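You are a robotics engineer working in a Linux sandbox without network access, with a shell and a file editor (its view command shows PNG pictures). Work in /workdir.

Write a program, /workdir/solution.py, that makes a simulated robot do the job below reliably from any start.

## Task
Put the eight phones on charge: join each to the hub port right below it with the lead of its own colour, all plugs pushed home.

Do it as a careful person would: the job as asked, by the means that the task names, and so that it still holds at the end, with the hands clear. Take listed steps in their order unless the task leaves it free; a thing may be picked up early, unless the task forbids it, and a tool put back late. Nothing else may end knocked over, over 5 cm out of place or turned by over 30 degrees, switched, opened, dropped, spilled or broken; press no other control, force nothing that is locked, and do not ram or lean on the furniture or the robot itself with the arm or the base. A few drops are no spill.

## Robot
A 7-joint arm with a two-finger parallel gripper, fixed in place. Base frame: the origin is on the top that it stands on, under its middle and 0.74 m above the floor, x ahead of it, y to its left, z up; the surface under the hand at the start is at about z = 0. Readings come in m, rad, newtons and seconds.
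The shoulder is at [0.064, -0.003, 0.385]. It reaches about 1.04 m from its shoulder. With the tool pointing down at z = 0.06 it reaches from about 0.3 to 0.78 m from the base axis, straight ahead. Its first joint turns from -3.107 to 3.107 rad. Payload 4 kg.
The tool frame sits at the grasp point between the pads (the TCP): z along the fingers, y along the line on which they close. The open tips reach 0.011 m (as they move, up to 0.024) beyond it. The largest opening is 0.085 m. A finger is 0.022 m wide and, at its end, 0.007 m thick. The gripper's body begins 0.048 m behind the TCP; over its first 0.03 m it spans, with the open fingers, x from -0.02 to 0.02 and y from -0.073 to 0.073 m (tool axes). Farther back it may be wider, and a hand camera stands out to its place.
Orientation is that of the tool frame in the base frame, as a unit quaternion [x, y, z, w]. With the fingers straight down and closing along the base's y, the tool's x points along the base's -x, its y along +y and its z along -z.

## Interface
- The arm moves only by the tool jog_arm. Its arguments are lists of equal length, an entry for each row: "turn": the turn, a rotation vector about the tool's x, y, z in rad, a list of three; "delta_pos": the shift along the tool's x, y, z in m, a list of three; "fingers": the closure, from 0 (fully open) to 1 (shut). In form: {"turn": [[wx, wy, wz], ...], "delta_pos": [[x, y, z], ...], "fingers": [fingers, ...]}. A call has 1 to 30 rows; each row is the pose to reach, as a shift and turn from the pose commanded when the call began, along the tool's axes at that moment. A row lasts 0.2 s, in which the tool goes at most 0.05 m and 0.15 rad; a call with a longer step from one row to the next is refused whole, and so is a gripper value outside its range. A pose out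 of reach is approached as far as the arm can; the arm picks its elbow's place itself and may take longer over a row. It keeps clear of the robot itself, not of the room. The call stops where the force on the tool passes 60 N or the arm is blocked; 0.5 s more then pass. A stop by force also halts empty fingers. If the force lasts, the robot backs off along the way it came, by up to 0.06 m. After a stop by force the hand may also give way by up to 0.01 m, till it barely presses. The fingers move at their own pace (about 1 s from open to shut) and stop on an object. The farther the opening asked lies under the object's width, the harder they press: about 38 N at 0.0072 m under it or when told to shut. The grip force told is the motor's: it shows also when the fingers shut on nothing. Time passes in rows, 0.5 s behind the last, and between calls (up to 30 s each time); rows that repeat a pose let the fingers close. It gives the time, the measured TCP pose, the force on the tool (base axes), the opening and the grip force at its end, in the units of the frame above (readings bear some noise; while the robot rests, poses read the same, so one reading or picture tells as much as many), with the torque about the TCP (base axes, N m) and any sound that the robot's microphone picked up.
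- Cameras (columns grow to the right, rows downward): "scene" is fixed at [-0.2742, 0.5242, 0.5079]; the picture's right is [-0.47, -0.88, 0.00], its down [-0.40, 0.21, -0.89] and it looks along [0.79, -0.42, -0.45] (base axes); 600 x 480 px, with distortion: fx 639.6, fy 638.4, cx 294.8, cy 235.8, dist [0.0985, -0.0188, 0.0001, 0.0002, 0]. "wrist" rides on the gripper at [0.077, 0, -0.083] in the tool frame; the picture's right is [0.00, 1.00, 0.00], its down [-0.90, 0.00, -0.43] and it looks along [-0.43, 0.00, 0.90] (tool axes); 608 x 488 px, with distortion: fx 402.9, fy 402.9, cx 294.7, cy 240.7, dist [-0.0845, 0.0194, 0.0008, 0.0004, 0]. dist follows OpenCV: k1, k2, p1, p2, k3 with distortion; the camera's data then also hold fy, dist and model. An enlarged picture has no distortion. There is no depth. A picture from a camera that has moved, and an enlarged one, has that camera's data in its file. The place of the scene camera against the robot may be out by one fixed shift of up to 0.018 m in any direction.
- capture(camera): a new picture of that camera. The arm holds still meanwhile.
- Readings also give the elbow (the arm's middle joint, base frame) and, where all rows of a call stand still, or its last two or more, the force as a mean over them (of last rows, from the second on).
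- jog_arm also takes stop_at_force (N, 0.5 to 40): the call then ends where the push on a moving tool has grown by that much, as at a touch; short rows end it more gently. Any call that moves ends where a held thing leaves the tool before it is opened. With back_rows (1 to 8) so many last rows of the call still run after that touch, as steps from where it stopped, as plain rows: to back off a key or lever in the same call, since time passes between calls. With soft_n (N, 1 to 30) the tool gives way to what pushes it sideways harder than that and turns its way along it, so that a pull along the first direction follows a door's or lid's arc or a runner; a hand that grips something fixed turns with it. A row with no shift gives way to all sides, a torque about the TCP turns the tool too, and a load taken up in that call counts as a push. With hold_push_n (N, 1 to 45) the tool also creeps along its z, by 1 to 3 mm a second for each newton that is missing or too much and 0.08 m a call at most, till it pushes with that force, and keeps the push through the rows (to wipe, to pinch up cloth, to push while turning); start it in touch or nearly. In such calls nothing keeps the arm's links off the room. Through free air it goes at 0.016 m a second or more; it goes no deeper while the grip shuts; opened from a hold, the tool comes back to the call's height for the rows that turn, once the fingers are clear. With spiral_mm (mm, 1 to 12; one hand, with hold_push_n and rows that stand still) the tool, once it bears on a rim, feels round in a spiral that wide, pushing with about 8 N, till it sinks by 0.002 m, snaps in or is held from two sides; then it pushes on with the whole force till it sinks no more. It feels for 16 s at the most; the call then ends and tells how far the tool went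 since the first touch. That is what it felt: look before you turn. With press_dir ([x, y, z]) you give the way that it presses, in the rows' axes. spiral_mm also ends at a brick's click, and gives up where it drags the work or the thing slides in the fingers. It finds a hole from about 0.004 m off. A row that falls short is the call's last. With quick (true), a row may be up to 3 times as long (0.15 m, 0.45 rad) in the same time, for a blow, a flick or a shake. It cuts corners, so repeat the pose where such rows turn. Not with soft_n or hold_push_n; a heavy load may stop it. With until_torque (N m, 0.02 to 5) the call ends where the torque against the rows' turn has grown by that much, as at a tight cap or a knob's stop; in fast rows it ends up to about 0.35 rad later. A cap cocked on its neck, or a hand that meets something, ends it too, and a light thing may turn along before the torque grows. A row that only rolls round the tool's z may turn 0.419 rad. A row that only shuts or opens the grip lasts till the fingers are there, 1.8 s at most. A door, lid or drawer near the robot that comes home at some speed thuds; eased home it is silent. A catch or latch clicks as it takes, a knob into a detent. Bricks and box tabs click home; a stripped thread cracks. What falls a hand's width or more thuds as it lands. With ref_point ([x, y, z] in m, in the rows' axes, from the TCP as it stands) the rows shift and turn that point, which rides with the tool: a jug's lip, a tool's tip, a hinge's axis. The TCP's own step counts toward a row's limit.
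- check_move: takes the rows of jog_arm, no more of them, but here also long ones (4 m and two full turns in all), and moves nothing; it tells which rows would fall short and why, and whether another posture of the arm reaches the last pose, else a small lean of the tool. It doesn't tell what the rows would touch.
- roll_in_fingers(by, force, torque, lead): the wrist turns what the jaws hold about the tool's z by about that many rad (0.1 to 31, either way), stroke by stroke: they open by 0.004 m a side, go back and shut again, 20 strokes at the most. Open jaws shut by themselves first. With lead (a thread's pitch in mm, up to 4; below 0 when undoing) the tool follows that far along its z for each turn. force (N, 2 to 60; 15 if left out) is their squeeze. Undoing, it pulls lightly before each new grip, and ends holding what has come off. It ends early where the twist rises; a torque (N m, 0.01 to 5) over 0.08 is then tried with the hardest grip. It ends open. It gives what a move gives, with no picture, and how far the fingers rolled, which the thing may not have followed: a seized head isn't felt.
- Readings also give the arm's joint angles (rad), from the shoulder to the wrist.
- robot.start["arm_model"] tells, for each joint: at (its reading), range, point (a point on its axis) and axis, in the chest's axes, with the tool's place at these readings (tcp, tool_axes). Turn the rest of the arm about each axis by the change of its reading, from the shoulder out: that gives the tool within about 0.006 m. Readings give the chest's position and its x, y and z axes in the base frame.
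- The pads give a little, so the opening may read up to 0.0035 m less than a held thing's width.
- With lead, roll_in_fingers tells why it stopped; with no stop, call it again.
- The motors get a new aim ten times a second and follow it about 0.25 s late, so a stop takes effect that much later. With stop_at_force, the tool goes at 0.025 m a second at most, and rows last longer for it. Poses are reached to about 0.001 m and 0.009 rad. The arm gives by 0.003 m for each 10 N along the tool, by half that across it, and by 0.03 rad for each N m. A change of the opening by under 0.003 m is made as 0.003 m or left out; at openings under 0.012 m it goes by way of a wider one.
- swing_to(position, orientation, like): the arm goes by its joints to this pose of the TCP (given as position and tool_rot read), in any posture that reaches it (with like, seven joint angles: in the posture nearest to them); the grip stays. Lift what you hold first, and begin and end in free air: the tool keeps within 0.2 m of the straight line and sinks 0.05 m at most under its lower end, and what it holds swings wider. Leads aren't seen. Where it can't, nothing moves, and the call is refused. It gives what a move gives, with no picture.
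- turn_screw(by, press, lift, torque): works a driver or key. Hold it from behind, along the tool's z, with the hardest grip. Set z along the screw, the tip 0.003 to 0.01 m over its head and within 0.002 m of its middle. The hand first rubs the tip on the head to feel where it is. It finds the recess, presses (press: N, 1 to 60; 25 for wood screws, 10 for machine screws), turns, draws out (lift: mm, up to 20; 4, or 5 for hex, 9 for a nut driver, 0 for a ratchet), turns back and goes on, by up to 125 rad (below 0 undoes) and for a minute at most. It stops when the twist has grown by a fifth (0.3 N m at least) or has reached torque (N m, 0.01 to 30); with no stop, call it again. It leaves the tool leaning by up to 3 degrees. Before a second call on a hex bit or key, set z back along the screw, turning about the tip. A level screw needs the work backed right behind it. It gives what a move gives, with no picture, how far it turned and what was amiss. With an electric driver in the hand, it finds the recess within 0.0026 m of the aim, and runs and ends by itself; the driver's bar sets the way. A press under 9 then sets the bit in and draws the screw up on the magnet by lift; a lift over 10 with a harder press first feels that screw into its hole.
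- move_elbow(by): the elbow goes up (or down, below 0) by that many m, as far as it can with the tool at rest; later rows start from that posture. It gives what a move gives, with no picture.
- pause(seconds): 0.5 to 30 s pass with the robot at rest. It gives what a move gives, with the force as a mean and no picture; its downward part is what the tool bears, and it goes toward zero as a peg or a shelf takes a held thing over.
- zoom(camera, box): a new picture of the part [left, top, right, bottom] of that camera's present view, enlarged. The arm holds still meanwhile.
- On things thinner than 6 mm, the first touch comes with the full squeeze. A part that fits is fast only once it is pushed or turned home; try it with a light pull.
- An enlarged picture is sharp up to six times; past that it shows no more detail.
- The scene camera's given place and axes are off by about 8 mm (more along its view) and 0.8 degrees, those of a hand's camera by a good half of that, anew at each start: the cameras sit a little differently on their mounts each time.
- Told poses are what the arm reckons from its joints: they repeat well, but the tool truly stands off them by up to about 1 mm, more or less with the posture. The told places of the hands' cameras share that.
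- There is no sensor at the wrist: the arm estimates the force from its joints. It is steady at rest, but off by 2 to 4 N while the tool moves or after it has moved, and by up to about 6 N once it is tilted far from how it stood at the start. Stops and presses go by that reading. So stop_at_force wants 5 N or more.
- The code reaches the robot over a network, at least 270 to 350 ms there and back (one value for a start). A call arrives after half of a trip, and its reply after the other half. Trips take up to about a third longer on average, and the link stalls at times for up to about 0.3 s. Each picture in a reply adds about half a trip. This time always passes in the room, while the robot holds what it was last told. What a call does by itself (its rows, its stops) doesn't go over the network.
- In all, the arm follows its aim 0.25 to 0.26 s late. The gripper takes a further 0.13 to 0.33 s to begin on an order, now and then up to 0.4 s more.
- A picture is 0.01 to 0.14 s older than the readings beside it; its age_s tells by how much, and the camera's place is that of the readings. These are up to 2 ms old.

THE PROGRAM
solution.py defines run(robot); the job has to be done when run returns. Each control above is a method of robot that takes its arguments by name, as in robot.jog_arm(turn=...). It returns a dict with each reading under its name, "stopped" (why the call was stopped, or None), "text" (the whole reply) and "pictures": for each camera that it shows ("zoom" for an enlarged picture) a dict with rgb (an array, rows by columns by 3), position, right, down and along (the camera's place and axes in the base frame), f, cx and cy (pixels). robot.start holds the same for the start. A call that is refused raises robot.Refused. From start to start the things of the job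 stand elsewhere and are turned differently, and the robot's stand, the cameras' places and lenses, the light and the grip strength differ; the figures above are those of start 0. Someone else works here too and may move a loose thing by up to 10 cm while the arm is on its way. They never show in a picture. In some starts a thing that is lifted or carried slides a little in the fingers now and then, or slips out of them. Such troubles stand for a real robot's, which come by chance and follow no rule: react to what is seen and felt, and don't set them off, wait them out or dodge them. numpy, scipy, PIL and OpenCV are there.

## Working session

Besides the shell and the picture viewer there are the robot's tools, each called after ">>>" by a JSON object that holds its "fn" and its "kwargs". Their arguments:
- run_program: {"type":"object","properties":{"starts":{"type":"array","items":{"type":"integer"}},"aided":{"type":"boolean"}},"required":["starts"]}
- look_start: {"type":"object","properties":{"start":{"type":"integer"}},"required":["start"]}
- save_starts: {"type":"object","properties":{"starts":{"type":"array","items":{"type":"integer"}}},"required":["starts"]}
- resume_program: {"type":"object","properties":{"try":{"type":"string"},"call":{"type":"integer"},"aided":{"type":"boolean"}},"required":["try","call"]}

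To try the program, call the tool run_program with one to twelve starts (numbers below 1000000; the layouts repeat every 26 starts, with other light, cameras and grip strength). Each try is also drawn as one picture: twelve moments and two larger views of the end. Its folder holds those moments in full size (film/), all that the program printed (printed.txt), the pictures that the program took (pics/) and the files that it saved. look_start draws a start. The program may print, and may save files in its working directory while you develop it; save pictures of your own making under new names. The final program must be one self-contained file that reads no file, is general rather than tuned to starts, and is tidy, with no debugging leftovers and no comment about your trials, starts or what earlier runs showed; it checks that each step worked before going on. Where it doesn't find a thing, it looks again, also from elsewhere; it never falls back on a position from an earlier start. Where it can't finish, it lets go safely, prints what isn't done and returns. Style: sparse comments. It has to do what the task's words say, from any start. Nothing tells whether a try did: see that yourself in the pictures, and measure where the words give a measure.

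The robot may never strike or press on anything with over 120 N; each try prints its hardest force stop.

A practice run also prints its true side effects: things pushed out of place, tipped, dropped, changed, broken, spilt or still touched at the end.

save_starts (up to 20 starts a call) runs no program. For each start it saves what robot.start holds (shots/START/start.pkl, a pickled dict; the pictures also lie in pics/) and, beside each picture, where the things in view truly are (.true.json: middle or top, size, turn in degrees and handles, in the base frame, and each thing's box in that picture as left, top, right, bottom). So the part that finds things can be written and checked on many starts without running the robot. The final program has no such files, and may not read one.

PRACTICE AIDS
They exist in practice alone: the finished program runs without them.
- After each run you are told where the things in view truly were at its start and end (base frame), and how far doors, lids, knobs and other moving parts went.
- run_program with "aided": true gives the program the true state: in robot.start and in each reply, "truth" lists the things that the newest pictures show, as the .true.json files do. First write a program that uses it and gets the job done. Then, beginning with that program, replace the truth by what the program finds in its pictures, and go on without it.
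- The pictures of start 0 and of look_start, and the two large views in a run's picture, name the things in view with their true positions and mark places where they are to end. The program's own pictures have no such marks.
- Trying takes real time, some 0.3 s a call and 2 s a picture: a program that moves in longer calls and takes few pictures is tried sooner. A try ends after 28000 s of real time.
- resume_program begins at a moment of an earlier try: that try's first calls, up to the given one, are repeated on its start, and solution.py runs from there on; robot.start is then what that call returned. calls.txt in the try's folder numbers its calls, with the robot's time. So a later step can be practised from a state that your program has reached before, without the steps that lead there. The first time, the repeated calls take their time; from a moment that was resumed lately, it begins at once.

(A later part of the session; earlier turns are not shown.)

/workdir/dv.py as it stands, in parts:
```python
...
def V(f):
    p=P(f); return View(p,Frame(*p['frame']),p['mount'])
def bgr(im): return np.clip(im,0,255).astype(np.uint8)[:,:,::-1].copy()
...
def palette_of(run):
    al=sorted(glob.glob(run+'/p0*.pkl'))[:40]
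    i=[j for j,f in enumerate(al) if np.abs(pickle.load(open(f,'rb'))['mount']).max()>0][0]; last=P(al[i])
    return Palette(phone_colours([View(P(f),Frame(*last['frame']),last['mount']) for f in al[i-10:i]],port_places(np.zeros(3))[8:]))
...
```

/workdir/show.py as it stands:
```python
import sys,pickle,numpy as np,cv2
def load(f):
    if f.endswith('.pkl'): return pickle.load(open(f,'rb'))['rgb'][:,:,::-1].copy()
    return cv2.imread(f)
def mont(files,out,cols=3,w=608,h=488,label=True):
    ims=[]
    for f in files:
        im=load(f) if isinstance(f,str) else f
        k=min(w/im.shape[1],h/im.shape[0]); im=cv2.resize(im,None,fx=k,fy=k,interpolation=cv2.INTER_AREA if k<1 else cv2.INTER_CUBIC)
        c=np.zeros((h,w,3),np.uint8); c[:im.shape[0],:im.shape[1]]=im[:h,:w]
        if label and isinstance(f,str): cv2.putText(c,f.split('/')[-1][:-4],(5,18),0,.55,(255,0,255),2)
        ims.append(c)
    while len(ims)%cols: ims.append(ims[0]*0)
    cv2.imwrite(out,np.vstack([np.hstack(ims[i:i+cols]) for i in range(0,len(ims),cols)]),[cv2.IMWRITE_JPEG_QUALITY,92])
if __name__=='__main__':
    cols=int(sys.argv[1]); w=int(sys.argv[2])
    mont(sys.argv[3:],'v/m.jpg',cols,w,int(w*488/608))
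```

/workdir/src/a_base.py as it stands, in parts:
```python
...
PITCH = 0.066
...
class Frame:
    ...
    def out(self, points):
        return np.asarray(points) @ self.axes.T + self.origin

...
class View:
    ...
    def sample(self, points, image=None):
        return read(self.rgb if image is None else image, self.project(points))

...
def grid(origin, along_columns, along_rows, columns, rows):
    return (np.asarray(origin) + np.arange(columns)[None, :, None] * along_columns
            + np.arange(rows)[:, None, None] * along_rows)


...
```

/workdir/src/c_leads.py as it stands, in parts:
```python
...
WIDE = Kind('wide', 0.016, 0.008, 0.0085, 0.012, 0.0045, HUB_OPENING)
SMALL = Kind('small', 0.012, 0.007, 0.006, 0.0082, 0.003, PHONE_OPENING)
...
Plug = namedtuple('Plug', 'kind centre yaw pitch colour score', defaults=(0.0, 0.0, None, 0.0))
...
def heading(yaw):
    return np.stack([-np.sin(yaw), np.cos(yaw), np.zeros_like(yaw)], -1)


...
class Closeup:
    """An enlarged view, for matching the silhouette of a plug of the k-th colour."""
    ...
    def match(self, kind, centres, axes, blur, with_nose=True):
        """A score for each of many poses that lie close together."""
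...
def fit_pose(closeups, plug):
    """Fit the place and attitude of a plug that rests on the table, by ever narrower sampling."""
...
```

View /workdir/v/m.jpg

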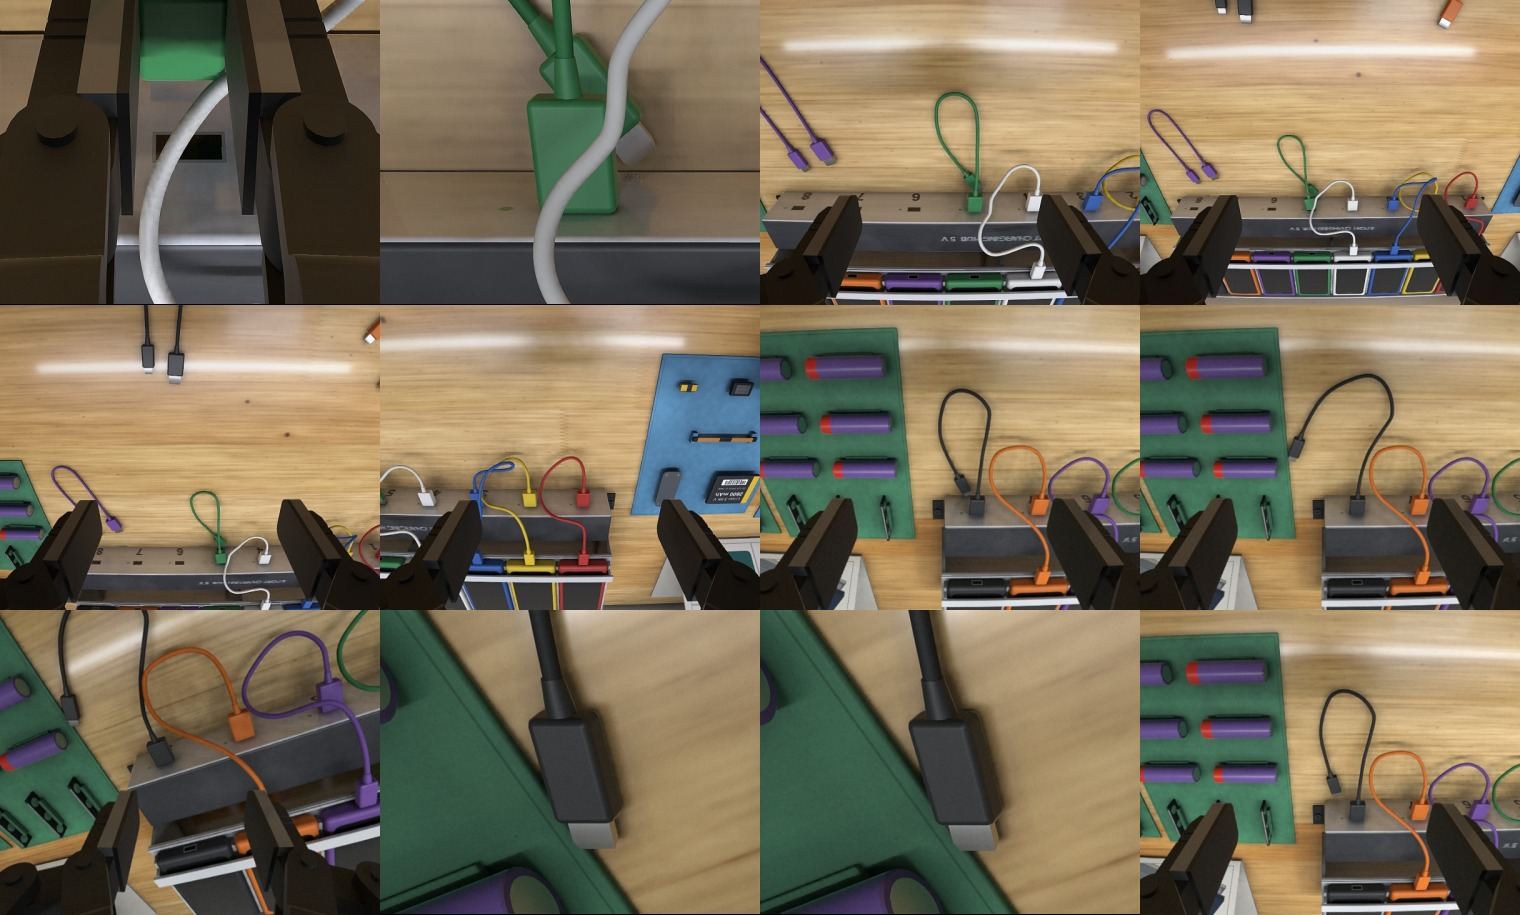

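```bash
cd /workdir && cat > t26.py <<'E'
from dv import *
import re
S=[];C=[]
for f in sorted(glob.glob('runs/03[234]_start*/log.txt')):
    if '033_start19' in f: continue
    for l in open(f):
        m=re.match(r'\[(\d+)\|(\d+)\] side ([\d.]+)',l)
        if m: S.append((float(m[3]),f[5:-8],m[2]))
        m=re.match(r'\[(\d+)\|(\d+)\] close (\d) (\w+) .*score ([\d.]+)',l)
        if m: C.append((float(m[5]),f[5:-8],m[2],m[3],m[4]))
print(sorted(S)[:14]); print(sorted(C)[:12])
# absent plugs: start the fit on the cable behind the plug, or with another colour
rng=np.random.default_rng(0); out=[]
for run in ('runs/034_start208','runs/034_start230','runs/032_start24','runs/033_start4'):
    pal=palette_of(run)
    L=[re.match(r'\[(\d+)\|(\d+)\] close (\d) (\w+) \[(.*?)\] yaw (\S+)',l) for l in open(run+'/log.txt')]
    for m in [m for m in L if m][:16:2]:
        n,k=int(m[2]),int(m[3]); kind=WIDE if m[4]=='wide' else SMALL
        p=Plug(kind,np.array(m[5].split(),float)+k*PITCH*X,np.radians(float(m[6])))
        v=V(run+'/p%03d.pkl'%(n-1)); c=Closeup(v,pal,k); c2=Closeup(v,pal,(k+1+rng.integers(7))%8)
        f=lambda c,p: fit_pose([c],p).score
        out.append([f(c,p),f(c,p._replace(yaw=p.yaw+np.pi)),f(c,p._replace(centre=p.centre-.022*heading(p.yaw))),f(c,p._replace(kind=SMALL if kind is WIDE else WIDE)),f(c2,p)])
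print('right, flipped, on cable, other kind, other colour'); print(np.percentile(out,[0,50,90,100],axis=0).round(2))
E
python3 t26.py
```

```text
[(0.6501, '032_start22', '241'), (0.6513, '032_start22', '248'), (0.7426, '034_start208', '200'), (0.7469, '034_start208', '204'), (0.7702, '034_start227', '228'), (0.7767, '034_start208', '254'), (0.7975, '034_start227', '124'), (0.812, '032_start24', '633'), (0.8258, '032_start22', '173'), (0.8322, '033_start2', '213'), (0.8323, '032_start22', '160'), (0.834, '034_start232', '168'), (0.8355, '034_start224', '180'), (0.8609, '034_start231', '117')]
[(0.79, '032_start19', '107', '3', 'wide'), (0.79, '034_start230', '115', '3', 'wide'), (0.81, '032_start22', '161', '4', 'wide'), (0.81, '032_start22', '174', '4', 'wide'), (0.81, '032_start24', '605', '7', 'small'), (0.84, '032_start22', '113', '3', 'wide'), (0.85, '034_start227', '229', '7', 'small'), (0.85, '034_start231', '118', '3', 'wide'), (0.87, '032_start24', '634', '7', 'small'), (0.87, '034_start227', '125', '3', 'wide'), (0.88, '033_start25', '107', '3', 'wide'), (0.88, '034_start208', '255', '7', 'small')]
right, flipped, on cable, other kind, other colour
[[0.87 0.69 0.52 0.64 0.69]
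 [1.03 0.79 0.71 0.76 0.79]
 [1.11 0.83 1.03 0.82 0.82]
 [1.13 0.86 1.08 0.84 0.99]]
```

```bash
cd /workdir && ls runs/034_start208/map* | tail -5 | tr '\n' ' '; ls runs/034_start211/map1[2-5]* | tr '\n' ' '; python3 - <<'E'
from dv import *
import re
ims=[]
def rect(f,k):
    v=V(f); return bgr(v.sample(grid([k*PITCH-.08,.01,.004],.0006*X,-.0006*Y,330,330)))
for r,n,k in ((208,184,7),(208,191,7),(208,198,7),(208,211,7),(208,237,7),(208,245,7),(208,252,7),(211,132,5),(211,138,5),(211,157,5)):
    im=rect('runs/034_start%d/p%03d.pkl'%(r,n),k); cv2.putText(im,'%d/%d'%(r,n),(5,320),0,.6,(255,255,255),1); ims.append(im)
mont(ims,'v/m.jpg',5,300,300)
E
grep -E "close [57]|park [57]" runs/034_start208/log.txt | grep -E "(close|park) 7" | cut -c1-130;  grep -E "(close|park) 5" runs/034_start211/log.txt | cut -c1-130; grep -E "(close|park) 4" runs/034_start230/log.txt | cut -c1-130; grep -E "(close|park) 7" runs/033_start12/log.txt | cut -c1-130
```

```text
runs/034_start208/map192.jpg runs/034_start208/map213.jpg runs/034_start208/map225.jpg runs/034_start208/map231.jpg runs/034_start208/map245.jpg runs/034_start211/map126.jpg runs/034_start211/map140.jpg runs/034_start211/map152.jpg runs/034_start211/map158.jpg [360|103] park 7 lift -9 [ 0.3311 -0.1431  0.002 ] [ 0.14 -0.27  0.  ] 0.0000
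[644|181] close 7 wide [-0.3518 -0.1762  0.004 ] yaw 18 pitch -0 score 1.05 
[697|195] close 7 wide [ 0.008  -0.0713  0.0056] yaw 5 pitch 9 score 0.98 
[785|225] park 7 lift 6 [ 0.515  -0.1713  0.002 ] [ 0.24 -0.43  0.  ] 0.0000
[814|234] close 7 wide [-0.1989 -0.3128  0.0063] yaw -29 pitch 12 score 0.99 
[867|248] close 7 wide [ 0.0073 -0.071   0.0073] yaw 3 pitch 16 score 0.93 
[925|255] close 7 small [ 0.0629 -0.0526  0.0035] yaw -21 pitch -0 score 0.88 
[451|129] close 5 wide [ 0.1332 -0.0554  0.0041] yaw 19 pitch 0 score 1.01 
[524|152] park 5 lift 9 [ 0.3956 -0.1231  0.002 ] [ 0.24 -0.23  0.  ] 0.0000
[553|161] close 5 wide [-0.0611 -0.1054  0.0056] yaw -34 pitch 9 score 1.03 
[580|167] close 5 small [ 0.0569 -0.0614  0.0035] yaw -14 pitch -0 score 1.05 
[477|138] close 4 wide [ 0.1012 -0.1616  0.004 ] yaw 18 pitch -0 score 1.03 
[542|158] park 4 lift 7 [ 0.312  -0.0995  0.002 ] [ 0.24 -0.41  0.  ] 0.0000
[587|176] park 4 lift 0 [ 0.3437 -0.0901  0.002 ] [ 0.24 -0.41  0.  ] 0.0000
[615|185] close 4 wide [-0.0692 -0.3073  0.004 ] yaw -4 pitch 0 score 1.05 
[643|191] close 4 small [ 0.0664 -0.1048  0.0035] yaw -33 pitch -0 score 1.05 
[414|123] park 7 drag 7 [ 0.3458 -0.1434  0.002 ] [ 0.32 -0.33  0.  ] 0.0000
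[632|186] park 7 drag 7 [ 0.3666 -0.2841  0.002 ] [ 0.36 -0.37  0.  ] 0.0000
[654|192] park 7 lift 6 [ 0.3721 -0.3489  0.002 ] [ 0.24 -0.41  0.  ] 0.0000
[702|210] park 7 lift 5 [ 0.2329 -0.409   0.002 ] [ 0.24 -0.43  0.  ] 0.0000
[730|219] close 7 wide [-0.1833 -0.3098  0.004 ] yaw -23 pitch 0 score 1.04 no truth
[775|229] park 7 lift 5 [ 0.5151 -0.1314  0.002 ] [ 0.24 -0.41  0.  ] 0.0000
[804|238] close 7 wide [-0.2226 -0.2786  0.0061] yaw -11 pitch 11 score 0.99 no truth
[832|245] close 7 small [ 0.0455 -0.0559  0.0036] yaw -9 pitch -1 score 1.06 no truth
```

View /workdir/v/m.jpg

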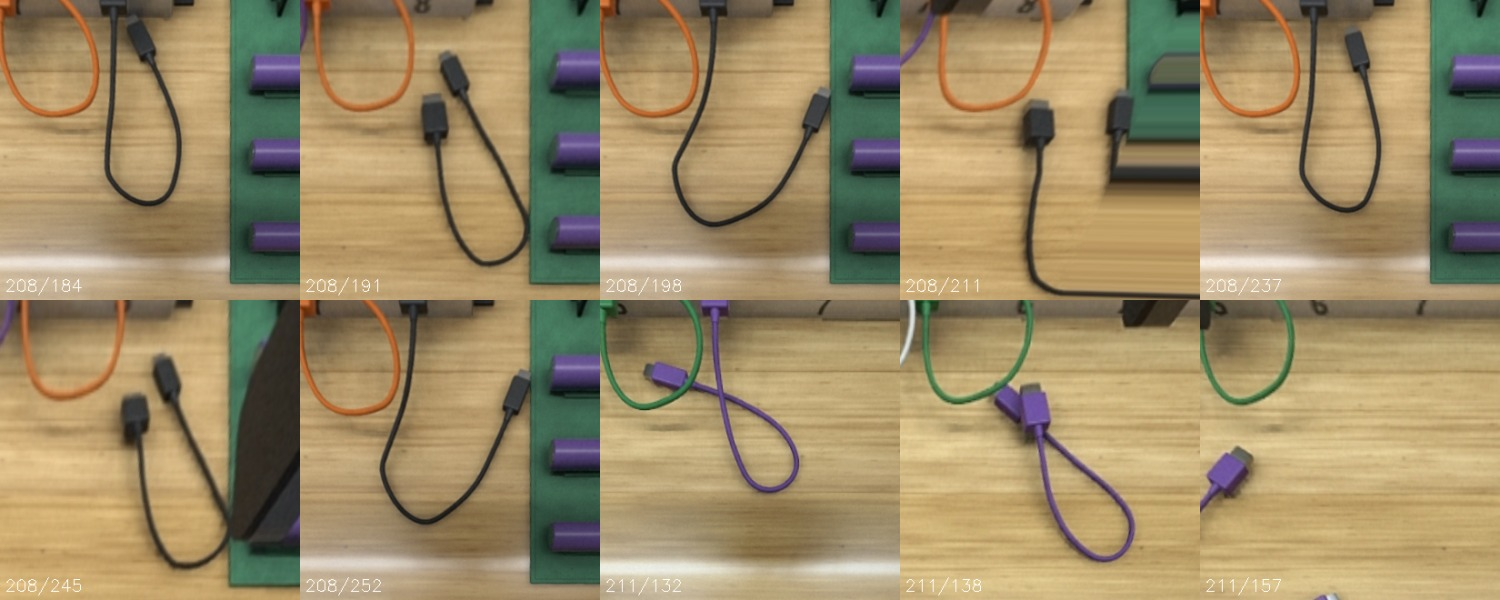

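```bash
cd /workdir && cat > sm2.py <<'E'
import re,glob,sys,numpy as np,cv2
R=[]
for run in sys.argv[1:]:
  for f in sorted(glob.glob('runs/%s_start*/log.txt'%run)):
    if '033_start19' in f: continue
    hist={k:'' for k in range(8)}; wide=None; cur=None
    for l in open(f):
        m=re.search(r'park (\d) (\w)',l)
        if m: hist[int(m[1])]+=m[2]
        m=re.search(r'\[(\d+)\|\d+\] close (\d) (\w+) \[(.*?)\] yaw (\S+) pitch (\S+)',l)
        if m and m[3]=='wide': cur=int(m[2]); wide=(np.array(m[4].split(),float),float(m[5]),float(m[6]))
        elif m and wide: R.append((f[5:-8],cur,hist[cur],wide,np.array(m[4].split(),float)[:2],float(m[5]))); hist[cur]+='H'; wide=None
        m=re.search(r'cannot \(array\(\[(.*?)\]\), (\S+)\)',l)
        if m and wide: R.append((f[5:-8],cur,hist[cur],wide,np.array(m[1].split(','),float)[:2],np.degrees(float(m[2])))); hist[cur]+='H'; wide=None
print(len(R))
im=np.full((520,640,3),255,np.uint8)
for r in R:
    p=np.array([200+r[4][0]*3000,20-r[4][1]*3000]); d=np.array([-np.sin(np.radians(r[5])),-np.cos(np.radians(r[5]))])*14
    col={'':(0,0,0),'l':(0,0,255),'d':(0,160,0),'H':(255,0,0)}[r[2][-1:]]
    cv2.circle(im,tuple(p.astype(int)),2,col,-1); cv2.line(im,tuple(p.astype(int)),tuple((p+d).astype(int)),col,1)
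cv2.line(im,(200,20),(200,500),(200,200,200)); cv2.line(im,(0,20),(640,20),(200,200,200))
cv2.imwrite('v/m.jpg',im)
for r in sorted(R,key=lambda r:-r[4][1])[:26]: print(r[0],r[1],r[2],np.round(r[3][0][:2],2),r[3][1:],'->',np.round(r[4],3),round(r[5]))
E
python3 sm2.py 032 033 034
```

```text
258
032_start19 3 l [ 0.2  -0.36] (48.0, -0.0) -> [ 0.004 -0.016] 42
034_start208 7 l [-0.35 -0.18] (18.0, -0.0) -> [ 0.013 -0.017] 26
032_start6 1  [ 0.18 -0.04] (3.0, 0.0) -> [ 0.018 -0.017] 22
034_start230 4  [ 0.1  -0.16] (18.0, -0.0) -> [ 0.    -0.018] 37
033_start21 1  [ 0.18 -0.07] (-12.0, 0.0) -> [ 0.033 -0.021] 7
034_start230 3 ddl [-0.   -0.33] (-39.0, 1.0) -> [ 0.068 -0.021] -28
032_start18 1  [ 0.18 -0.06] (12.0, 0.0) -> [ 0.038 -0.022] 5
033_start25 3 ddl [ 0.04 -0.32] (-3.0, 1.0) -> [ 0.072 -0.023] -33
032_start19 1  [ 0.18 -0.05] (1.0, 1.0) -> [ 0.043 -0.023] 1
033_start8 7 d [-0.05 -0.21] (1.0, 0.0) -> [ 0.035 -0.023] 9
034_start215 2 dl [ 0.15 -0.33] (27.0, 0.0) -> [ 0.054 -0.024] -6
034_start208 7 lHl [-0.2  -0.31] (-29.0, 12.0) -> [ 0.024 -0.024] 16
033_start11 4  [ 0.12 -0.14] (-16.0, 0.0) -> [ 0.048 -0.025] -4
032_start22 1  [ 0.19 -0.05] (15.0, -0.0) -> [ 0.046 -0.026] -1
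034_start218 1  [ 0.18 -0.04] (2.0, 0.0) -> [ 0.048 -0.028] -3
033_start5 1  [ 0.18 -0.09] (-12.0, 0.0) -> [ 0.047 -0.03 ] -3
034_start226 5  [ 0.11 -0.18] (6.0, 1.0) -> [ 0.048 -0.03 ] -2
034_start224 1  [ 0.18 -0.04] (8.0, 1.0) -> [ 0.047 -0.031] -9
034_start211 1  [ 0.18 -0.12] (-14.0, -0.0) -> [ 0.051 -0.032] -6
034_start227 1  [ 0.18 -0.05] (-1.0, 0.0) -> [ 0.054 -0.032] -11
032_start6 4  [ 0.12 -0.13] (-12.0, 1.0) -> [ 0.054 -0.032] -12
034_start221 4  [ 0.13 -0.14] (11.0, -0.0) -> [ 0.052 -0.032] -6
034_start230 1  [ 0.19 -0.05] (15.0, -0.0) -> [ 0.054 -0.032] -10
032_start22 4  [-0.01 -0.02] (-11.0, 18.0) -> [ 0.063 -0.033] -11
032_start18 3 ddd [-0.11 -0.31] (-11.0, 2.0) -> [ 0.057 -0.033] -15
033_start12 1  [ 0.18 -0.1 ] (-9.0, 0.0) -> [ 0.053 -0.034] -7
```

View /workdir/v/m.jpg

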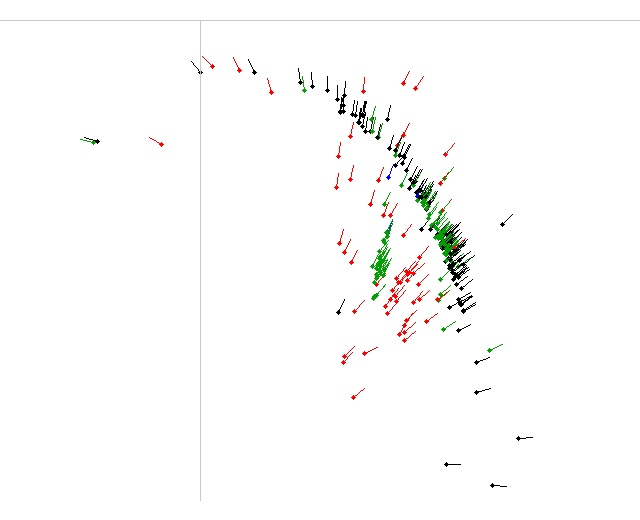

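```bash
cd /workdir && wc -l src/*.py solution.py && cat src/e_job.py
```

```text
   294 src/a_base.py
   239 src/b_bench.py
   389 src/c_leads.py
   262 src/d_hand.py
    52 src/dev.py
   302 src/e_job.py
  1464 solution.py
  3002 total


# The job

FLUSH = 0.0004
SCANS = (
    [(x, y, 0.25) for x, y in ((0.12, -0.37), (0.06, -0.22), (0.24, -0.22), (0.42, -0.22), (0.37, -0.37))],
    [(x, y, 0.19) for y, way in ((-0.4, -1), (-0.27, 1), (-0.14, -1)) for x in (0.02, 0.17, 0.32, 0.47)[::way]],
)


def in_zone(points, k):
    """Which points lie where the k-th lead is laid while it is plugged in."""
    return (np.abs(points[..., 0] - k * PITCH - 0.04) < 0.07) & (points[..., 1] > -0.185)


def touching(one, other):
    gaps = np.linalg.norm(one.points[:, None] - other.points, axis=2) - one.radii[:, None] - other.radii
    return np.nonzero(gaps < -0.001)


def covers(one, other):
    mine, theirs = touching(one, other)
    return len(mine) > 0 and one.shown[mine].min() > other.shown[theirs].min()


def finger_room(plug, leads):
    """The room left between the opened fingers and whatever lies beside the plug or cable."""
    points = np.vstack([lead.points for lead in leads.values()])
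    radii = np.concatenate([lead.radii for lead in leads.values()])
    across, along = np.abs((points - plug.centre[:2]) @ turn_z(plug.yaw)[:2, :2] + [0, 0.006]).T
    beside = across > 0.004
    outer = max(plug.kind.width + SLACK, 0.013) / 2 + FINGER_THICK
    gaps = np.hypot(np.maximum(across - outer, 0), np.maximum(along - FINGER_HALF, 0)) - radii
    return gaps[beside].min(initial=1.0)


def turned_over(lead):
    """Whether the cable bends to the wrong side on its way from the wide plug to the small one."""
    steps = np.diff(lead.cable, axis=0)
    return wrap(np.diff(np.arctan2(steps[:, 1], steps[:, 0]))).sum() < -0.5


def cord_at(lead, index):
    way = lead.cable[index - 2] - lead.cable[index + 2]
    return Plug(CORD, np.append(lead.cable[index, :2], 0.002), np.arctan2(-way[0], way[1]))


class Job:
    def __init__(self, arm):
        self.arm = arm
        phone_ports, colours = survey(arm)
        self.seats = {(k, kind): seat(kind, ports[k]) for k in range(PORTS)
                      for kind, ports in ((WIDE, port_places(0)), (SMALL, phone_ports))}
        self.palette = Palette(colours)
        self.hand = Hand(arm, self.palette)
        self.table, self.standoffs = None, {}
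        self.presses, self.unplugs = Counter(), Counter()

    def pending(self, k):
        """The plugs not yet home. One that has had a second, firm push gets a wider margin."""
        return [kind for kind in (WIDE, SMALL)
                if self.standoffs.get((k, kind), np.inf) > FLUSH + 0.0004 * self.presses[k, kind]]

    def forget(self, k, kind):
        del self.standoffs[k, kind], self.presses[k, kind]

    def plugged(self, k):
        return [kind for kind in (WIDE, SMALL) if (k, kind) in self.standoffs]

    def inspect(self, k):
        """See whether the plugs put into the k-th pair of ports are there, and how far they stand out."""
        arm = self.arm
        for kind in self.plugged(k):
            goal, spot = self.seats[k, kind], np.array([k * PITCH - 0.04, 0.03, 0.16])
            arm.set_opening(OPENING)
            if np.linalg.norm(arm.aim - spot) > 0.005:
                self.hand.go(spot, 0.0, 0.15)
            self.standoffs[k, kind] = standoff(Closeup(arm.zoom(goal.centre), self.palette, k), goal)
            if self.standoffs[k, kind] is None:
                self.forget(k, kind)
        note('inspect', k, [round(float(self.standoffs.get((k, kind), -1)) * 1000, 1) for kind in (WIDE, SMALL)])

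    def scan(self):
        """Map the table, from more places if a loose lead does not show whole."""
        arm = self.arm
        doubtful = [k for k in range(PORTS) if not self.plugged(k)]
        self.hand.rise(0.22)
        arm.set_opening(OPENING)
        views, leads = [], {}
        for places in SCANS:
            for place in np.array(places):
                if not views:
                    arm.swing(place, 0.0, 0.15)
                arm.travel((place, 0.0, 0.15))
                views.append(arm.look())
            self.table = TableMap(views, self.palette)
            for k, lead in self.table.leads(doubtful).items():
                leads[k] = max(leads.get(k, lead), lead, key=lambda one: len(one.plugs) + one.support)
            note('scan', ' '.join('%d:%d/%.1f' % (k, len(lead.plugs), lead.support) for k, lead in leads.items()), picture(self.table, leads))
            doubtful = [k for k in doubtful if k not in leads or len(leads[k].plugs) < 2]
            if not doubtful:
                break
        return leads

    def free_spot(self, k, now, leads, tilt):
        """Where the k-th lead can wait for its turn, as a frame at its bend, and whether to drag it there."""
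        table = self.table
        taken = (~table.wood).astype(np.uint8)
        for j, lead in leads.items():
            for pixel, radius in zip(table.pixels(lead.points), lead.radii):
                if j != k:
                    cv2.circle(taken, pixel.astype(int), int(radius / table.RES) + 2, 1, -1)
        room = cv2.distanceTransform(1 - taken, cv2.DIST_L2, 3) * table.RES
        shape = grid([-0.033, 0, 0], 0.011 * X, 0.014 * Y, 7, 11).reshape(-1, 3)
        splayed = shape * (1 + np.outer(shape[:, 1], 5 * X))
        lead = leads[k]
        start = lead.cable[len(lead.cable) // 2] * [1, 1, 0]
        trails = len(lead.plugs) == 2 and not turned_over(lead) and all(abs(p.yaw) < 0.8 for p in lead.plugs.values())

        def cost(points):
            crowding = np.mean(np.maximum(1 - read(room, table.pixels(points)) / 0.025, 0) ** 2)
            return 2 * crowding + sum(in_zone(points, j).any() for j in range(now, k + 1))

        options = []
        for yaw in (0.0, np.pi / 2):
            for bend in grid([0.06, -0.43, 0], 0.02 * X, 0.02 * Y, 23, 11).reshape(-1, 3):
                spot, shift = Frame(bend, yaw), bend - start
                options.append((cost(spot.out(splayed)) + 0.3 + 0.01 * yaw + 0.02 * abs(bend[0] - 0.25), spot, False))
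                if trails and not yaw and abs(shift[0]) < -0.7 * shift[1] - 0.03:
                    way = read(room, table.pixels(np.linspace(start, bend, 30)))
                    effort = 2 * np.mean(way < 0.012) + 0.5 * abs(shift[0]) - 0.1 * shift[1]
                    options.append((cost(spot.out(shape)) + effort, spot, True))
        for _, spot, dragged in sorted(options, key=lambda option: option[0]):
            wide = Plug(WIDE, spot.out([-0.02, 0.12, 0.004]), spot.yaw)
            if (self.hand.can_hold(Plug(CORD, spot.origin + 0.002 * Z, spot.yaw + np.pi / 2), tilt)
                    and self.hand.best_tilt(wide, self.seats[k, WIDE]) is not None):
                return spot, dragged
        raise Setback('there is no room to put a lead aside')

    def park(self, k, now, leads):
        """Take a lead by its cable, as near to the middle as there is room, and put it aside."""
        hand, lead = self.hand, leads[k]
        middle = len(lead.cable) // 2
        cords = {i: cord_at(lead, middle + i) for i in range(-20, 21)}
        order = sorted(cords, key=lambda i: abs(i) + 4000 * max(0.003 - finger_room(cords[i], leads), 0))
        cord = next((cords[i] for i in order
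                     if not self.table.cluttered(cords[i]) and hand.best_tilt(cords[i]) is not None), cords[0])
        tilt = hand.tilt_for(cord)
        spot, dragged = self.free_spot(k, now, leads, tilt)
        note('park', k, 'drag' if dragged else 'lift', order[0], cord.centre, spot.origin, spot.yaw)
        hand.take_cord(k, cord, lead.cable, tilt)
        if dragged:
            hand.drag(cord, (spot.origin - lead.cable[middle]) * [1, 1, 0])
        else:
            hand.move_by_bend(spot)

    def tilt_beside(self, k, plug):
        """The tilt for bringing a plug to its port past the lead's other, seated plug; or None."""
        hand, others = self.hand, self.hand.obstacles
        if self.table.cluttered(plug):
            return None
        hand.obstacles = np.vstack([others, obstacles([self.seats[k, WIDE if plug.kind is SMALL else SMALL]])])
        tilt = hand.best_tilt(plug, self.seats[k, plug.kind])
        hand.obstacles = others
        return tilt

    def first_plug(self, k, misses):
        """Clear the way for the k-th lead, or else plug it into the hub."""
        hand, goal = self.hand, self.seats[k, WIDE]
        leads = self.scan()
        if k not in leads:
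            raise Setback('its lead is not to be seen')
        first = next((j for j in leads if j != k and in_zone(leads[j].points, k).any()), k)
        for _ in leads:
            first = next((j for j in leads if j != first and covers(leads[j], leads[first])), first)
        wide, small = leads[k].plugs.get(WIDE), leads[k].plugs.get(SMALL)
        if (first != k or wide is None or misses % 3 == 2 or self.unplugs[k] > 1 or turned_over(leads[k])
                or finger_room(wide, leads) < 0.001 or self.table.cluttered(wide) or hand.best_tilt(wide, goal) is None):
            self.unplugs[first] = 0
            return self.park(first, k, leads)
        wide = hand.take(k, wide, goal)
        if (small and np.linalg.norm((wide.centre - goal.centre)[:2]) < 0.06 and abs(wide.yaw) < 0.5
                and self.tilt_beside(k, small) is not None):
            hand.lift_to_port(wide, goal)
        else:
            hand.lay_at_hub(goal)
        self.plug_in(k)

    def second_plug(self, k, kind):
        """Plug in the free end of a lead; if that cannot be got at, pull the other end out again."""
        arm, hand, goal = self.arm, self.hand, self.seats[k, kind]
        near = np.array([k * PITCH + 0.05, -0.075, 0.0])
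        arm.set_opening(OPENING)
        for offset, yaw in (([-0.02, -0.04, 0.16], 0.0), ([0.02, -0.12, 0.17], 0.2), ([-0.06, -0.02, 0.15], -0.3),
                            ([0.06, -0.02, 0.15], 0.0)):
            hand.go(near + offset, yaw, 0.1)
            plug = find_plug(arm.look(), self.palette, k, kind, near, 0.12)
            if plug:
                break
        if plug is None or self.tilt_beside(k, plug) is None:
            note('EV cannot', plug and (plug.centre - k * PITCH * X, round(plug.yaw, 2)))
            return self.unplug(k, self.plugged(k)[0])
        hand.obstacles = obstacles([self.seats[key] for key in self.standoffs])
        hand.lift_to_port(hand.take(k, plug, goal), goal)
        self.plug_in(k)

    def take_plugged(self, k, kind):
        goal = self.seats[k, kind]
        try:
            self.hand.take_from_port(goal._replace(centre=goal.centre - self.standoffs[k, kind] * Y))
        finally:
            if self.arm.width < kind.width / 2:
                self.forget(k, kind)

    def let_go(self, k):
        """Put a held plug down where it is easy to take again."""
        tethered = set(self.plugged(k)) - {self.hand.held}
        x, y, yaw = (0.046, -0.092, -0.55) if tethered else (0.01, -0.075, 0.0)
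        self.hand.let_go(Frame([k * PITCH + x, y, 0], yaw))

    def unplug(self, k, kind):
        note('EV unplug')
        self.unplugs[k] += 1
        self.take_plugged(k, kind)
        self.let_go(k)
        self.inspect(k)
        if k > 0 and not self.pending(k - 1):
            # The neighbour's loop hangs close by, and may have been caught.
            self.connect(k - 1)

    def plug_in(self, k):
        hand, kind = self.hand, self.hand.held
        self.standoffs[k, kind] = kind.nose
        if not hand.insert(self.seats[k, kind]):
            raise Setback('the plug did not go in')
        hand.release()
        self.inspect(k)

    def press_home(self, k, kind):
        note('EV press')
        self.presses[k, kind] += 1
        self.take_plugged(k, kind)
        self.hand.push(self.hand.pose(self.seats[k, kind].centre)[0])
        self.hand.release()
        self.inspect(k)

    def step(self, k, misses):
        """Do the next thing that the k-th lead needs, after so many setbacks in a row."""
        kind, plugged = self.pending(k)[0], self.plugged(k)
        self.hand.obstacles = obstacles([self.seats[key] for key in self.standoffs if key[0] != k])
        if not plugged:
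            self.first_plug(k, misses)
        elif kind in plugged and self.presses[k, kind] < 3:
            self.press_home(k, kind)
        elif kind in plugged:
            self.unplug(k, kind)
        elif misses % 3 == 2:
            self.unplug(k, plugged[0])
        else:
            self.second_plug(k, kind)

    def connect(self, k):
        """Work on the k-th lead until both its plugs are seen to be home, or setbacks abound."""
        misses = 0
        for turn in range(24):
            try:
                if misses or not turn:
                    self.inspect(k)
                if not self.pending(k) or misses > 5:
                    return
                self.step(k, misses)
                misses = 0
            except (Setback, ValueError, self.arm.robot.Refused) as setback:
                note('SETBACK', k, setback, traceback.format_exc() if isinstance(setback, ValueError) else '')
                misses += 1
                self.let_go(k)

    def work(self):
        """Go round the phones until a look at all the plugs finds nothing left to do."""
        for _ in range(3):
            for k in filter(self.pending, range(PORTS)):
                note('=== port', k, self.arm.reading['clock'])
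                self.connect(k)
            for k in reversed(range(PORTS)):
                self.inspect(k)
            if not any(map(self.pending, range(PORTS))):
                return


def run(robot):
    arm, job = Arm(robot), None
    try:
        job = Job(arm)
        job.work()
    except (Trouble, Setback, robot.Refused) as trouble:
        print('Stopped:', trouble)
        if job:
            job.hand.let_go()
    arm.move(np.append(arm.aim[:2], max(arm.aim[2], 0.25)))
    undone = [k + 1 for k in range(PORTS) if not job or job.pending(k)]
    print(f'Not on charge: the phones at ports {undone}.' if undone else 'All phones are on charge.')
```

```bash
cd /workdir && cat src/d_hand.py
```

```text
# Taking, laying down and plugging in

SLACK = 0.007
TILTS = np.arange(-0.5, 0.66, 0.05)
LAY_PATH = np.array([[0.015, -0.01, 0.22], [0.015, -0.01, 0.16], [0.015, -0.04, 0.14],
                     [0.015, -0.12, 0.07], [0.015, -0.1, 0.02], [0.0, 0.0, 0.0]])


def seat(kind, port):
    return Plug(kind, port - BODY / 2 * Y)


def grip_point(plug, tilt):
    """Where the TCP stands when the very tips of the pads hold the plug by its sides."""
    tip = [0, 0.011 * max(np.sin(tilt), 0) - 0.0083, 0.001 + FINGER_HALF * abs(np.sin(tilt)) - plug.kind.height / 2]
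    return plug.centre + plug_axes(plug) @ (tip - TIP_SHUT * tool_axes(0, tilt)[:, 2])


def obstacles(plugged):
    """Points on the hub, on the rack and round the plugs in their ports, with what lies under them."""
    section = [(-0.001, 0.01), (-0.001, 0.056), (0.053, 0.056), (0.053, 0.1), (0.12, 0.11)]
    points = [grid([-0.045, y, z], 0.01 * X, 0, 56, 1)[0] for start, end in zip(section, section[1:])
              for y, z in np.linspace(start, end, 8)]
    for plug in plugged:
        corner = plug.centre + [-plug.kind.width / 2 - 0.002, -0.024, 0.005]
        points += [grid(corner + side * (plug.kind.width + 0.004) * X, 0.008 * Y, -0.009 * Z, 5, 4).reshape(-1, 3)
                   for side in (0, 1)]
    return np.vstack(points)


def collides(plug, tilt, points):
    """Whether the hand or its camera would touch any of the points while it grips the plug."""
    x, y, z = ((points - grip_point(plug, tilt)) @ tool_axes(plug.yaw, tilt - plug.pitch)).T
    jaw = (plug.kind.width + SLACK) / 2
    levels = [-0.08, -0.048, -0.025, -0.012, 0.004, 0.024]
    depth = np.interp(z, levels, [0.035, 0.02, 0.015, 0.012, 0.011, 0.011], right=0)
    width = np.interp(z, levels, [0.068, 0.06, jaw + 0.036, jaw + 0.018, jaw + 0.012, jaw + 0.008])
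    camera = (z < -0.06) & (np.abs(x - 0.05) < 0.05) & (np.abs(y) < 0.045)
    return bool((camera | ((np.abs(x) < depth) & (np.abs(y) < width))).any())


class Hand:
    def __init__(self, arm, palette):
        self.arm, self.palette = arm, palette
        self.held, self.tilt, self.offset = None, 0.0, np.zeros(3)
        self.obstacles = obstacles([])

    def strain(self, plug, tilt):
        return self.arm.stretch(grip_point(plug, tilt), tool_axes(plug.yaw, tilt - plug.pitch))

    def can_hold(self, plug, tilt):
        return self.strain(plug, tilt) < 0.015 and not collides(plug, tilt, self.obstacles)

    def best_tilt(self, *plugs):
        """The most comfortable tilt at which the hand can hold every one of these, or None."""
        def discomfort(tilt):
            return abs(tilt - 0.15) + 12 * sum(max(self.strain(plug, tilt) + 0.025, 0) for plug in plugs)

        return next((tilt for tilt in sorted(TILTS, key=discomfort)
                     if all(self.can_hold(plug, tilt) for plug in plugs)), None)

    def tilt_for(self, *plugs):
        tilt = self.best_tilt(*plugs)
        if tilt is None:
            raise Setback('the hand cannot get at it')
        return tilt

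    def pose(self, centre, yaw=0.0):
        """The tool's pose that puts the held thing there, level."""
        return centre - tool_axes(yaw, self.tilt) @ self.offset, self.arm.wound(yaw, centre), self.tilt

    def rise(self, height, **options):
        arm = self.arm
        if arm.aim[2] < height - 0.005:
            arm.travel((np.append(arm.aim[:2], height), arm.yaw, arm.tilt), **options)

    def go(self, spot, yaw, tilt):
        """Move the empty hand, high above everything if it has far to go."""
        arm = self.arm
        if np.linalg.norm((arm.aim - spot)[:2]) > 0.12 or abs(arm.yaw - yaw) > 0.6:
            self.rise(0.15)
            arm.travel((np.append(spot[:2], max(spot[2], 0.15)), yaw, tilt), (spot, yaw, tilt))
        else:
            arm.travel((spot, yaw, tilt))

    def hover(self, plug, tilt):
        """Stand over a plug, so that the camera sees it from behind."""
        yaw = self.arm.wound(plug.yaw, plug.centre)
        self.go(plug.centre + 0.115 * Z + (0.018 - 0.07 * tilt) * heading(yaw), yaw, tilt)

    def take(self, k, plug, goal):
        """Measure a plug on the table from beside and behind, and grip it as its goal requires."""
        arm = self.arm
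        arm.set_opening(0.05)
        yaw = arm.wound(plug.yaw, plug.centre)
        spots = [plug.centre + 0.135 * Z + side * heading(yaw + np.pi / 2) for side in (-0.1, 0.1)]
        self.go(min(spots, key=lambda s: max(arm.stretch(s, tool_axes(yaw, 0.15)), -0.02) + 0.01 * s[1]), yaw, 0.15)
        seen = find_plug(arm.look(), self.palette, k, plug.kind, plug.centre, 0.015) or plug
        closeups = [Closeup(arm.zoom(seen.centre), self.palette, k)]
        note('side', seen is not plug)
        plug = max((fit_pose(closeups, guess._replace(yaw=guess.yaw + turn))
                    for guess in (seen, plug) for turn in (0, np.pi)), key=lambda fit: fit.score)
        note('side', plug.score)
        if plug.score < 0.75:
            raise Setback('the plug is no longer there')
        self.hover(plug, self.tilt_for(plug, goal))
        closeups.append(Closeup(arm.zoom(plug.centre), self.palette, k))
        plug = fit_pose(closeups, plug)
        note('close', k, plug.kind.name, plug.centre - k * PITCH * X, 'yaw %.0f pitch %.0f score %.2f' % (np.degrees(plug.yaw), np.degrees(plug.pitch), plug.score), check(arm, k, plug))
        if plug.score < 0.78:
            raise Setback('the plug does not show clearly')
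        if self.grip(plug, self.tilt_for(plug, goal)) > 0.002:
            raise Setback('a finger has landed on something')
        return plug

    def take_cord(self, k, cord, cable, tilt):
        self.arm.set_opening(0.05)
        self.hover(cord, tilt)
        shift = find_shift(self.arm.look(), self.palette, k, cable)
        if shift is None:
            raise Setback('the lead is no longer there')
        self.grip(cord._replace(centre=cord.centre + shift), tilt)

    def take_from_port(self, plug):
        """Grip a plug that is in its port, far enough back to leave room for a cable in front."""
        tilt = self.tilt_for(plug)
        self.arm.set_opening(0.05)
        self.hover(plug, tilt)
        self.grip(plug, tilt, -0.003 * Y - 0.0015 * Z)

    def grip(self, plug, tilt, shift=0.0):
        """Close the fingers on a plug or cable. Returns how far the hand was deflected."""
        arm = self.arm
        point, attitude = grip_point(plug, tilt) + shift, (arm.wound(plug.yaw, plug.centre), tilt - plug.pitch)
        arm.set_opening(max(plug.kind.width + SLACK, 0.013))
        arm.travel((point + 0.06 * Z, *attitude), (point + 0.018 * Z, *attitude), step=0.02)
        arm.travel((point, *attitude), step=0.005, stop_at_force=12)
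        if np.linalg.norm(arm.position - point) > 0.003:
            raise Setback('the hand did not get there')
        arm.set_opening(0)
        arm.move(arm.aim, hold=3, loaded=True)
        note('grip', plug.kind.name, arm.width, 'tilt %.2f strain %.3f' % (tilt, self.strain(plug, tilt)), arm.force, (arm.position - point) * 1000, np.round(arm.reading['joint angles'], 1))
        if plug.kind is not CORD and abs(arm.width - plug.kind.width) > 0.0015:
            raise Setback('the plug is not square in the fingers')
        self.held, self.tilt = plug.kind, arm.tilt + plug.pitch
        self.offset = (plug.centre - arm.position) @ arm.axes * [1, 0, 1]
        return np.linalg.norm(arm.position - point)

    def release(self):
        arm = self.arm
        self.held = None
        arm.set_opening(max(arm.width + SLACK, 0.013))
        arm.move(arm.aim, hold=3, loaded=True)
        arm.resync()
        arm.move(np.append(arm.aim[:2], max(arm.aim[2] + 0.04, 0.13)), step=0.02)

    def set_down(self):
        arm = self.arm
        height = self.pose(self.held.height / 2 * Z)[0][2] + 0.001
        arm.move(np.append(arm.aim[:2], height), step=0.006, stop_at_force=8, loaded=True)
        self.release()

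    def let_go(self, spot=None):
        """Put down whatever is still held; a plug goes to the spot if that is near."""
        arm = self.arm
        if self.held is None or arm.width < 0.0005:
            return self.release()
        if spot and self.held is not CORD and np.linalg.norm((arm.aim - spot.origin)[:2]) < 0.17:
            there, yaw, tilt = self.pose(spot.origin + 0.02 * Z, spot.yaw)
            back = np.array([arm.aim[0], min(arm.aim[1], there[1] + 0.03), max(arm.aim[2], there[2] - 0.01)])
            arm.follow([(back, arm.aim_axes), (there, tool_axes(yaw, tilt))], step=0.01, stop_at_force=20, loaded=True)
        self.set_down()

    def carry(self, centre, yaw):
        """Bring a hanging lead to a place, keeping well back from the hub on the way."""
        arm = self.arm
        goal, yaw, tilt = self.pose(centre, yaw)
        back = [np.array([x, min(y, -0.13), z]) for x, y, z in (arm.aim, goal)]
        arm.travel((back[0], arm.yaw, tilt), (back[1], yaw, tilt), (goal, yaw, tilt), step=0.03)

    def lay_at_hub(self, goal):
        """Let the lead hang from its wide plug, then lay it down as a U on the way to the port."""
        first, *rest = goal.centre - 0.025 * Y + LAY_PATH
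        self.rise(0.27, step=0.025)
        self.carry(first, 0.0)
        self.arm.travel(*map(self.pose, rest), step=0.015)

    def lift_to_port(self, plug, goal):
        """Bring a plug from the table nearby to the front of its port."""
        front = goal.centre - 0.028 * Y + 0.002 * Z
        risen = np.array([0.8 * plug.centre[0] + 0.2 * front[0], plug.centre[1] - 0.005, front[2]])
        self.arm.travel(self.pose(plug.centre + 0.025 * Z - 0.005 * Y, plug.yaw),
                        self.pose(risen, plug.yaw / 2), self.pose(front), step=0.015)

    def drag(self, cord, shift):
        self.arm.travel(*[self.pose(cord.centre + 0.008 * Z + share * shift, cord.yaw) for share in (0, 1)], step=0.015)
        self.set_down()

    def move_by_bend(self, spot):
        """Let a lead hang from its bend, and lay it down with the bend at the spot."""
        yaw = spot.yaw + np.pi / 2
        self.rise(0.2, step=0.02)
        self.carry(spot.out([0, 0.12, 0.18]), yaw)
        path = ([0, 0.12, 0.14], [0, 0.08, 0.115], [0, 0.02, 0.06], [0, 0, 0.02])
        self.arm.travel(*[self.pose(spot.out(point), yaw) for point in path], step=0.015)
        self.set_down()

    def push(self, home):
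        """Push the held plug straight at its port, ever harder; True if it went in."""
        arm, nose = self.arm, self.held.nose
        rest, snapped, short = arm.force, False, (home - arm.position)[1]
        for force in (5, 9, 13, 17, 21, 25, 28):
            aim = home - np.clip(short - 0.002, 0, nose - 0.002) * Y + arm.give(force * Y)
            if not arm.move(aim, step=0.003, hold=1, loaded=True):
                raise Setback(arm.reading['stopped'])
            snapped |= 'snap' in arm.reading['text']
            push, short = (rest - arm.force)[1], (home - arm.position)[1]
            note('  push', force, round(push, 1), round(short * 1000, 1), snapped, np.round((arm.position - home)[::2] * 1000, 1), np.round((rest - arm.force)[::2], 1))
            if (push > 10 and short > nose - 0.0016) or (push > 18 and short < -0.0005) or short < -0.004:
                break
        arm.move(arm.position, step=0.004, hold=1, loaded=True)
        if snapped or 'snap' in arm.reading['text']:
            return True
        if short < 0.002 and not self.holds_fast():
            raise Setback('the plug has shifted in the fingers')
        return short < 0.002

    def holds_fast(self):
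        """Whether the held plug withstands a light pull."""
        arm, start = self.arm, self.arm.position
        pull = arm.give(-6 * Y)
        arm.move(start + pull, step=0.003, hold=2, loaded=True)
        followed = (arm.position - start)[1] / pull[1]
        note('EV pull', followed)
        arm.move(start, step=0.003, hold=1, loaded=True)
        return followed < 0.6

    def insert(self, goal):
        """Sight the port past the held plug and plug it in; after a miss, feel all round."""
        arm, nose = self.arm, self.held.nose
        home = self.pose(goal.centre)[0]
        aside = 0.5 * (arm.outlook().origin - arm.position)[0]
        arm.travel((home + [aside, -nose - 0.012, -0.004], 0.0, self.tilt), step=0.006, hold=1)
        port = find_port(arm.zoom(mouth(goal)), mouth(goal), goal.kind.opening, 0.004)
        note('sight', None if port is None else np.round((port - mouth(goal)) * 1000, 1), self.tilt)
        if port is not None:
            home += port - mouth(goal)
        else:
            # The last lead's loop may hang over the port: brush it aside.
            sweep = home - nose * Y + [[0, -0.03, 0], [0.028, -0.03, 0], [0.028, -0.004, 0], [-0.006, -0.004, 0]]
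            arm.travel(*[(point, 0.0, self.tilt) for point in sweep], step=0.008)
        for offset in (0 * Z, Z, -Z, X, -X):
            front = home + 0.0025 * offset - (nose + 0.004) * Y
            for _ in range(2):
                arm.travel((front, 0.0, self.tilt), step=0.006, hold=1)
            note('before', check(arm, None, Plug(self.held, arm.position + arm.axes @ self.offset), look=True))
            if self.push(home + 0.0025 * offset):
                return True
            arm.move(front, step=0.004, loaded=True)
        return False
```

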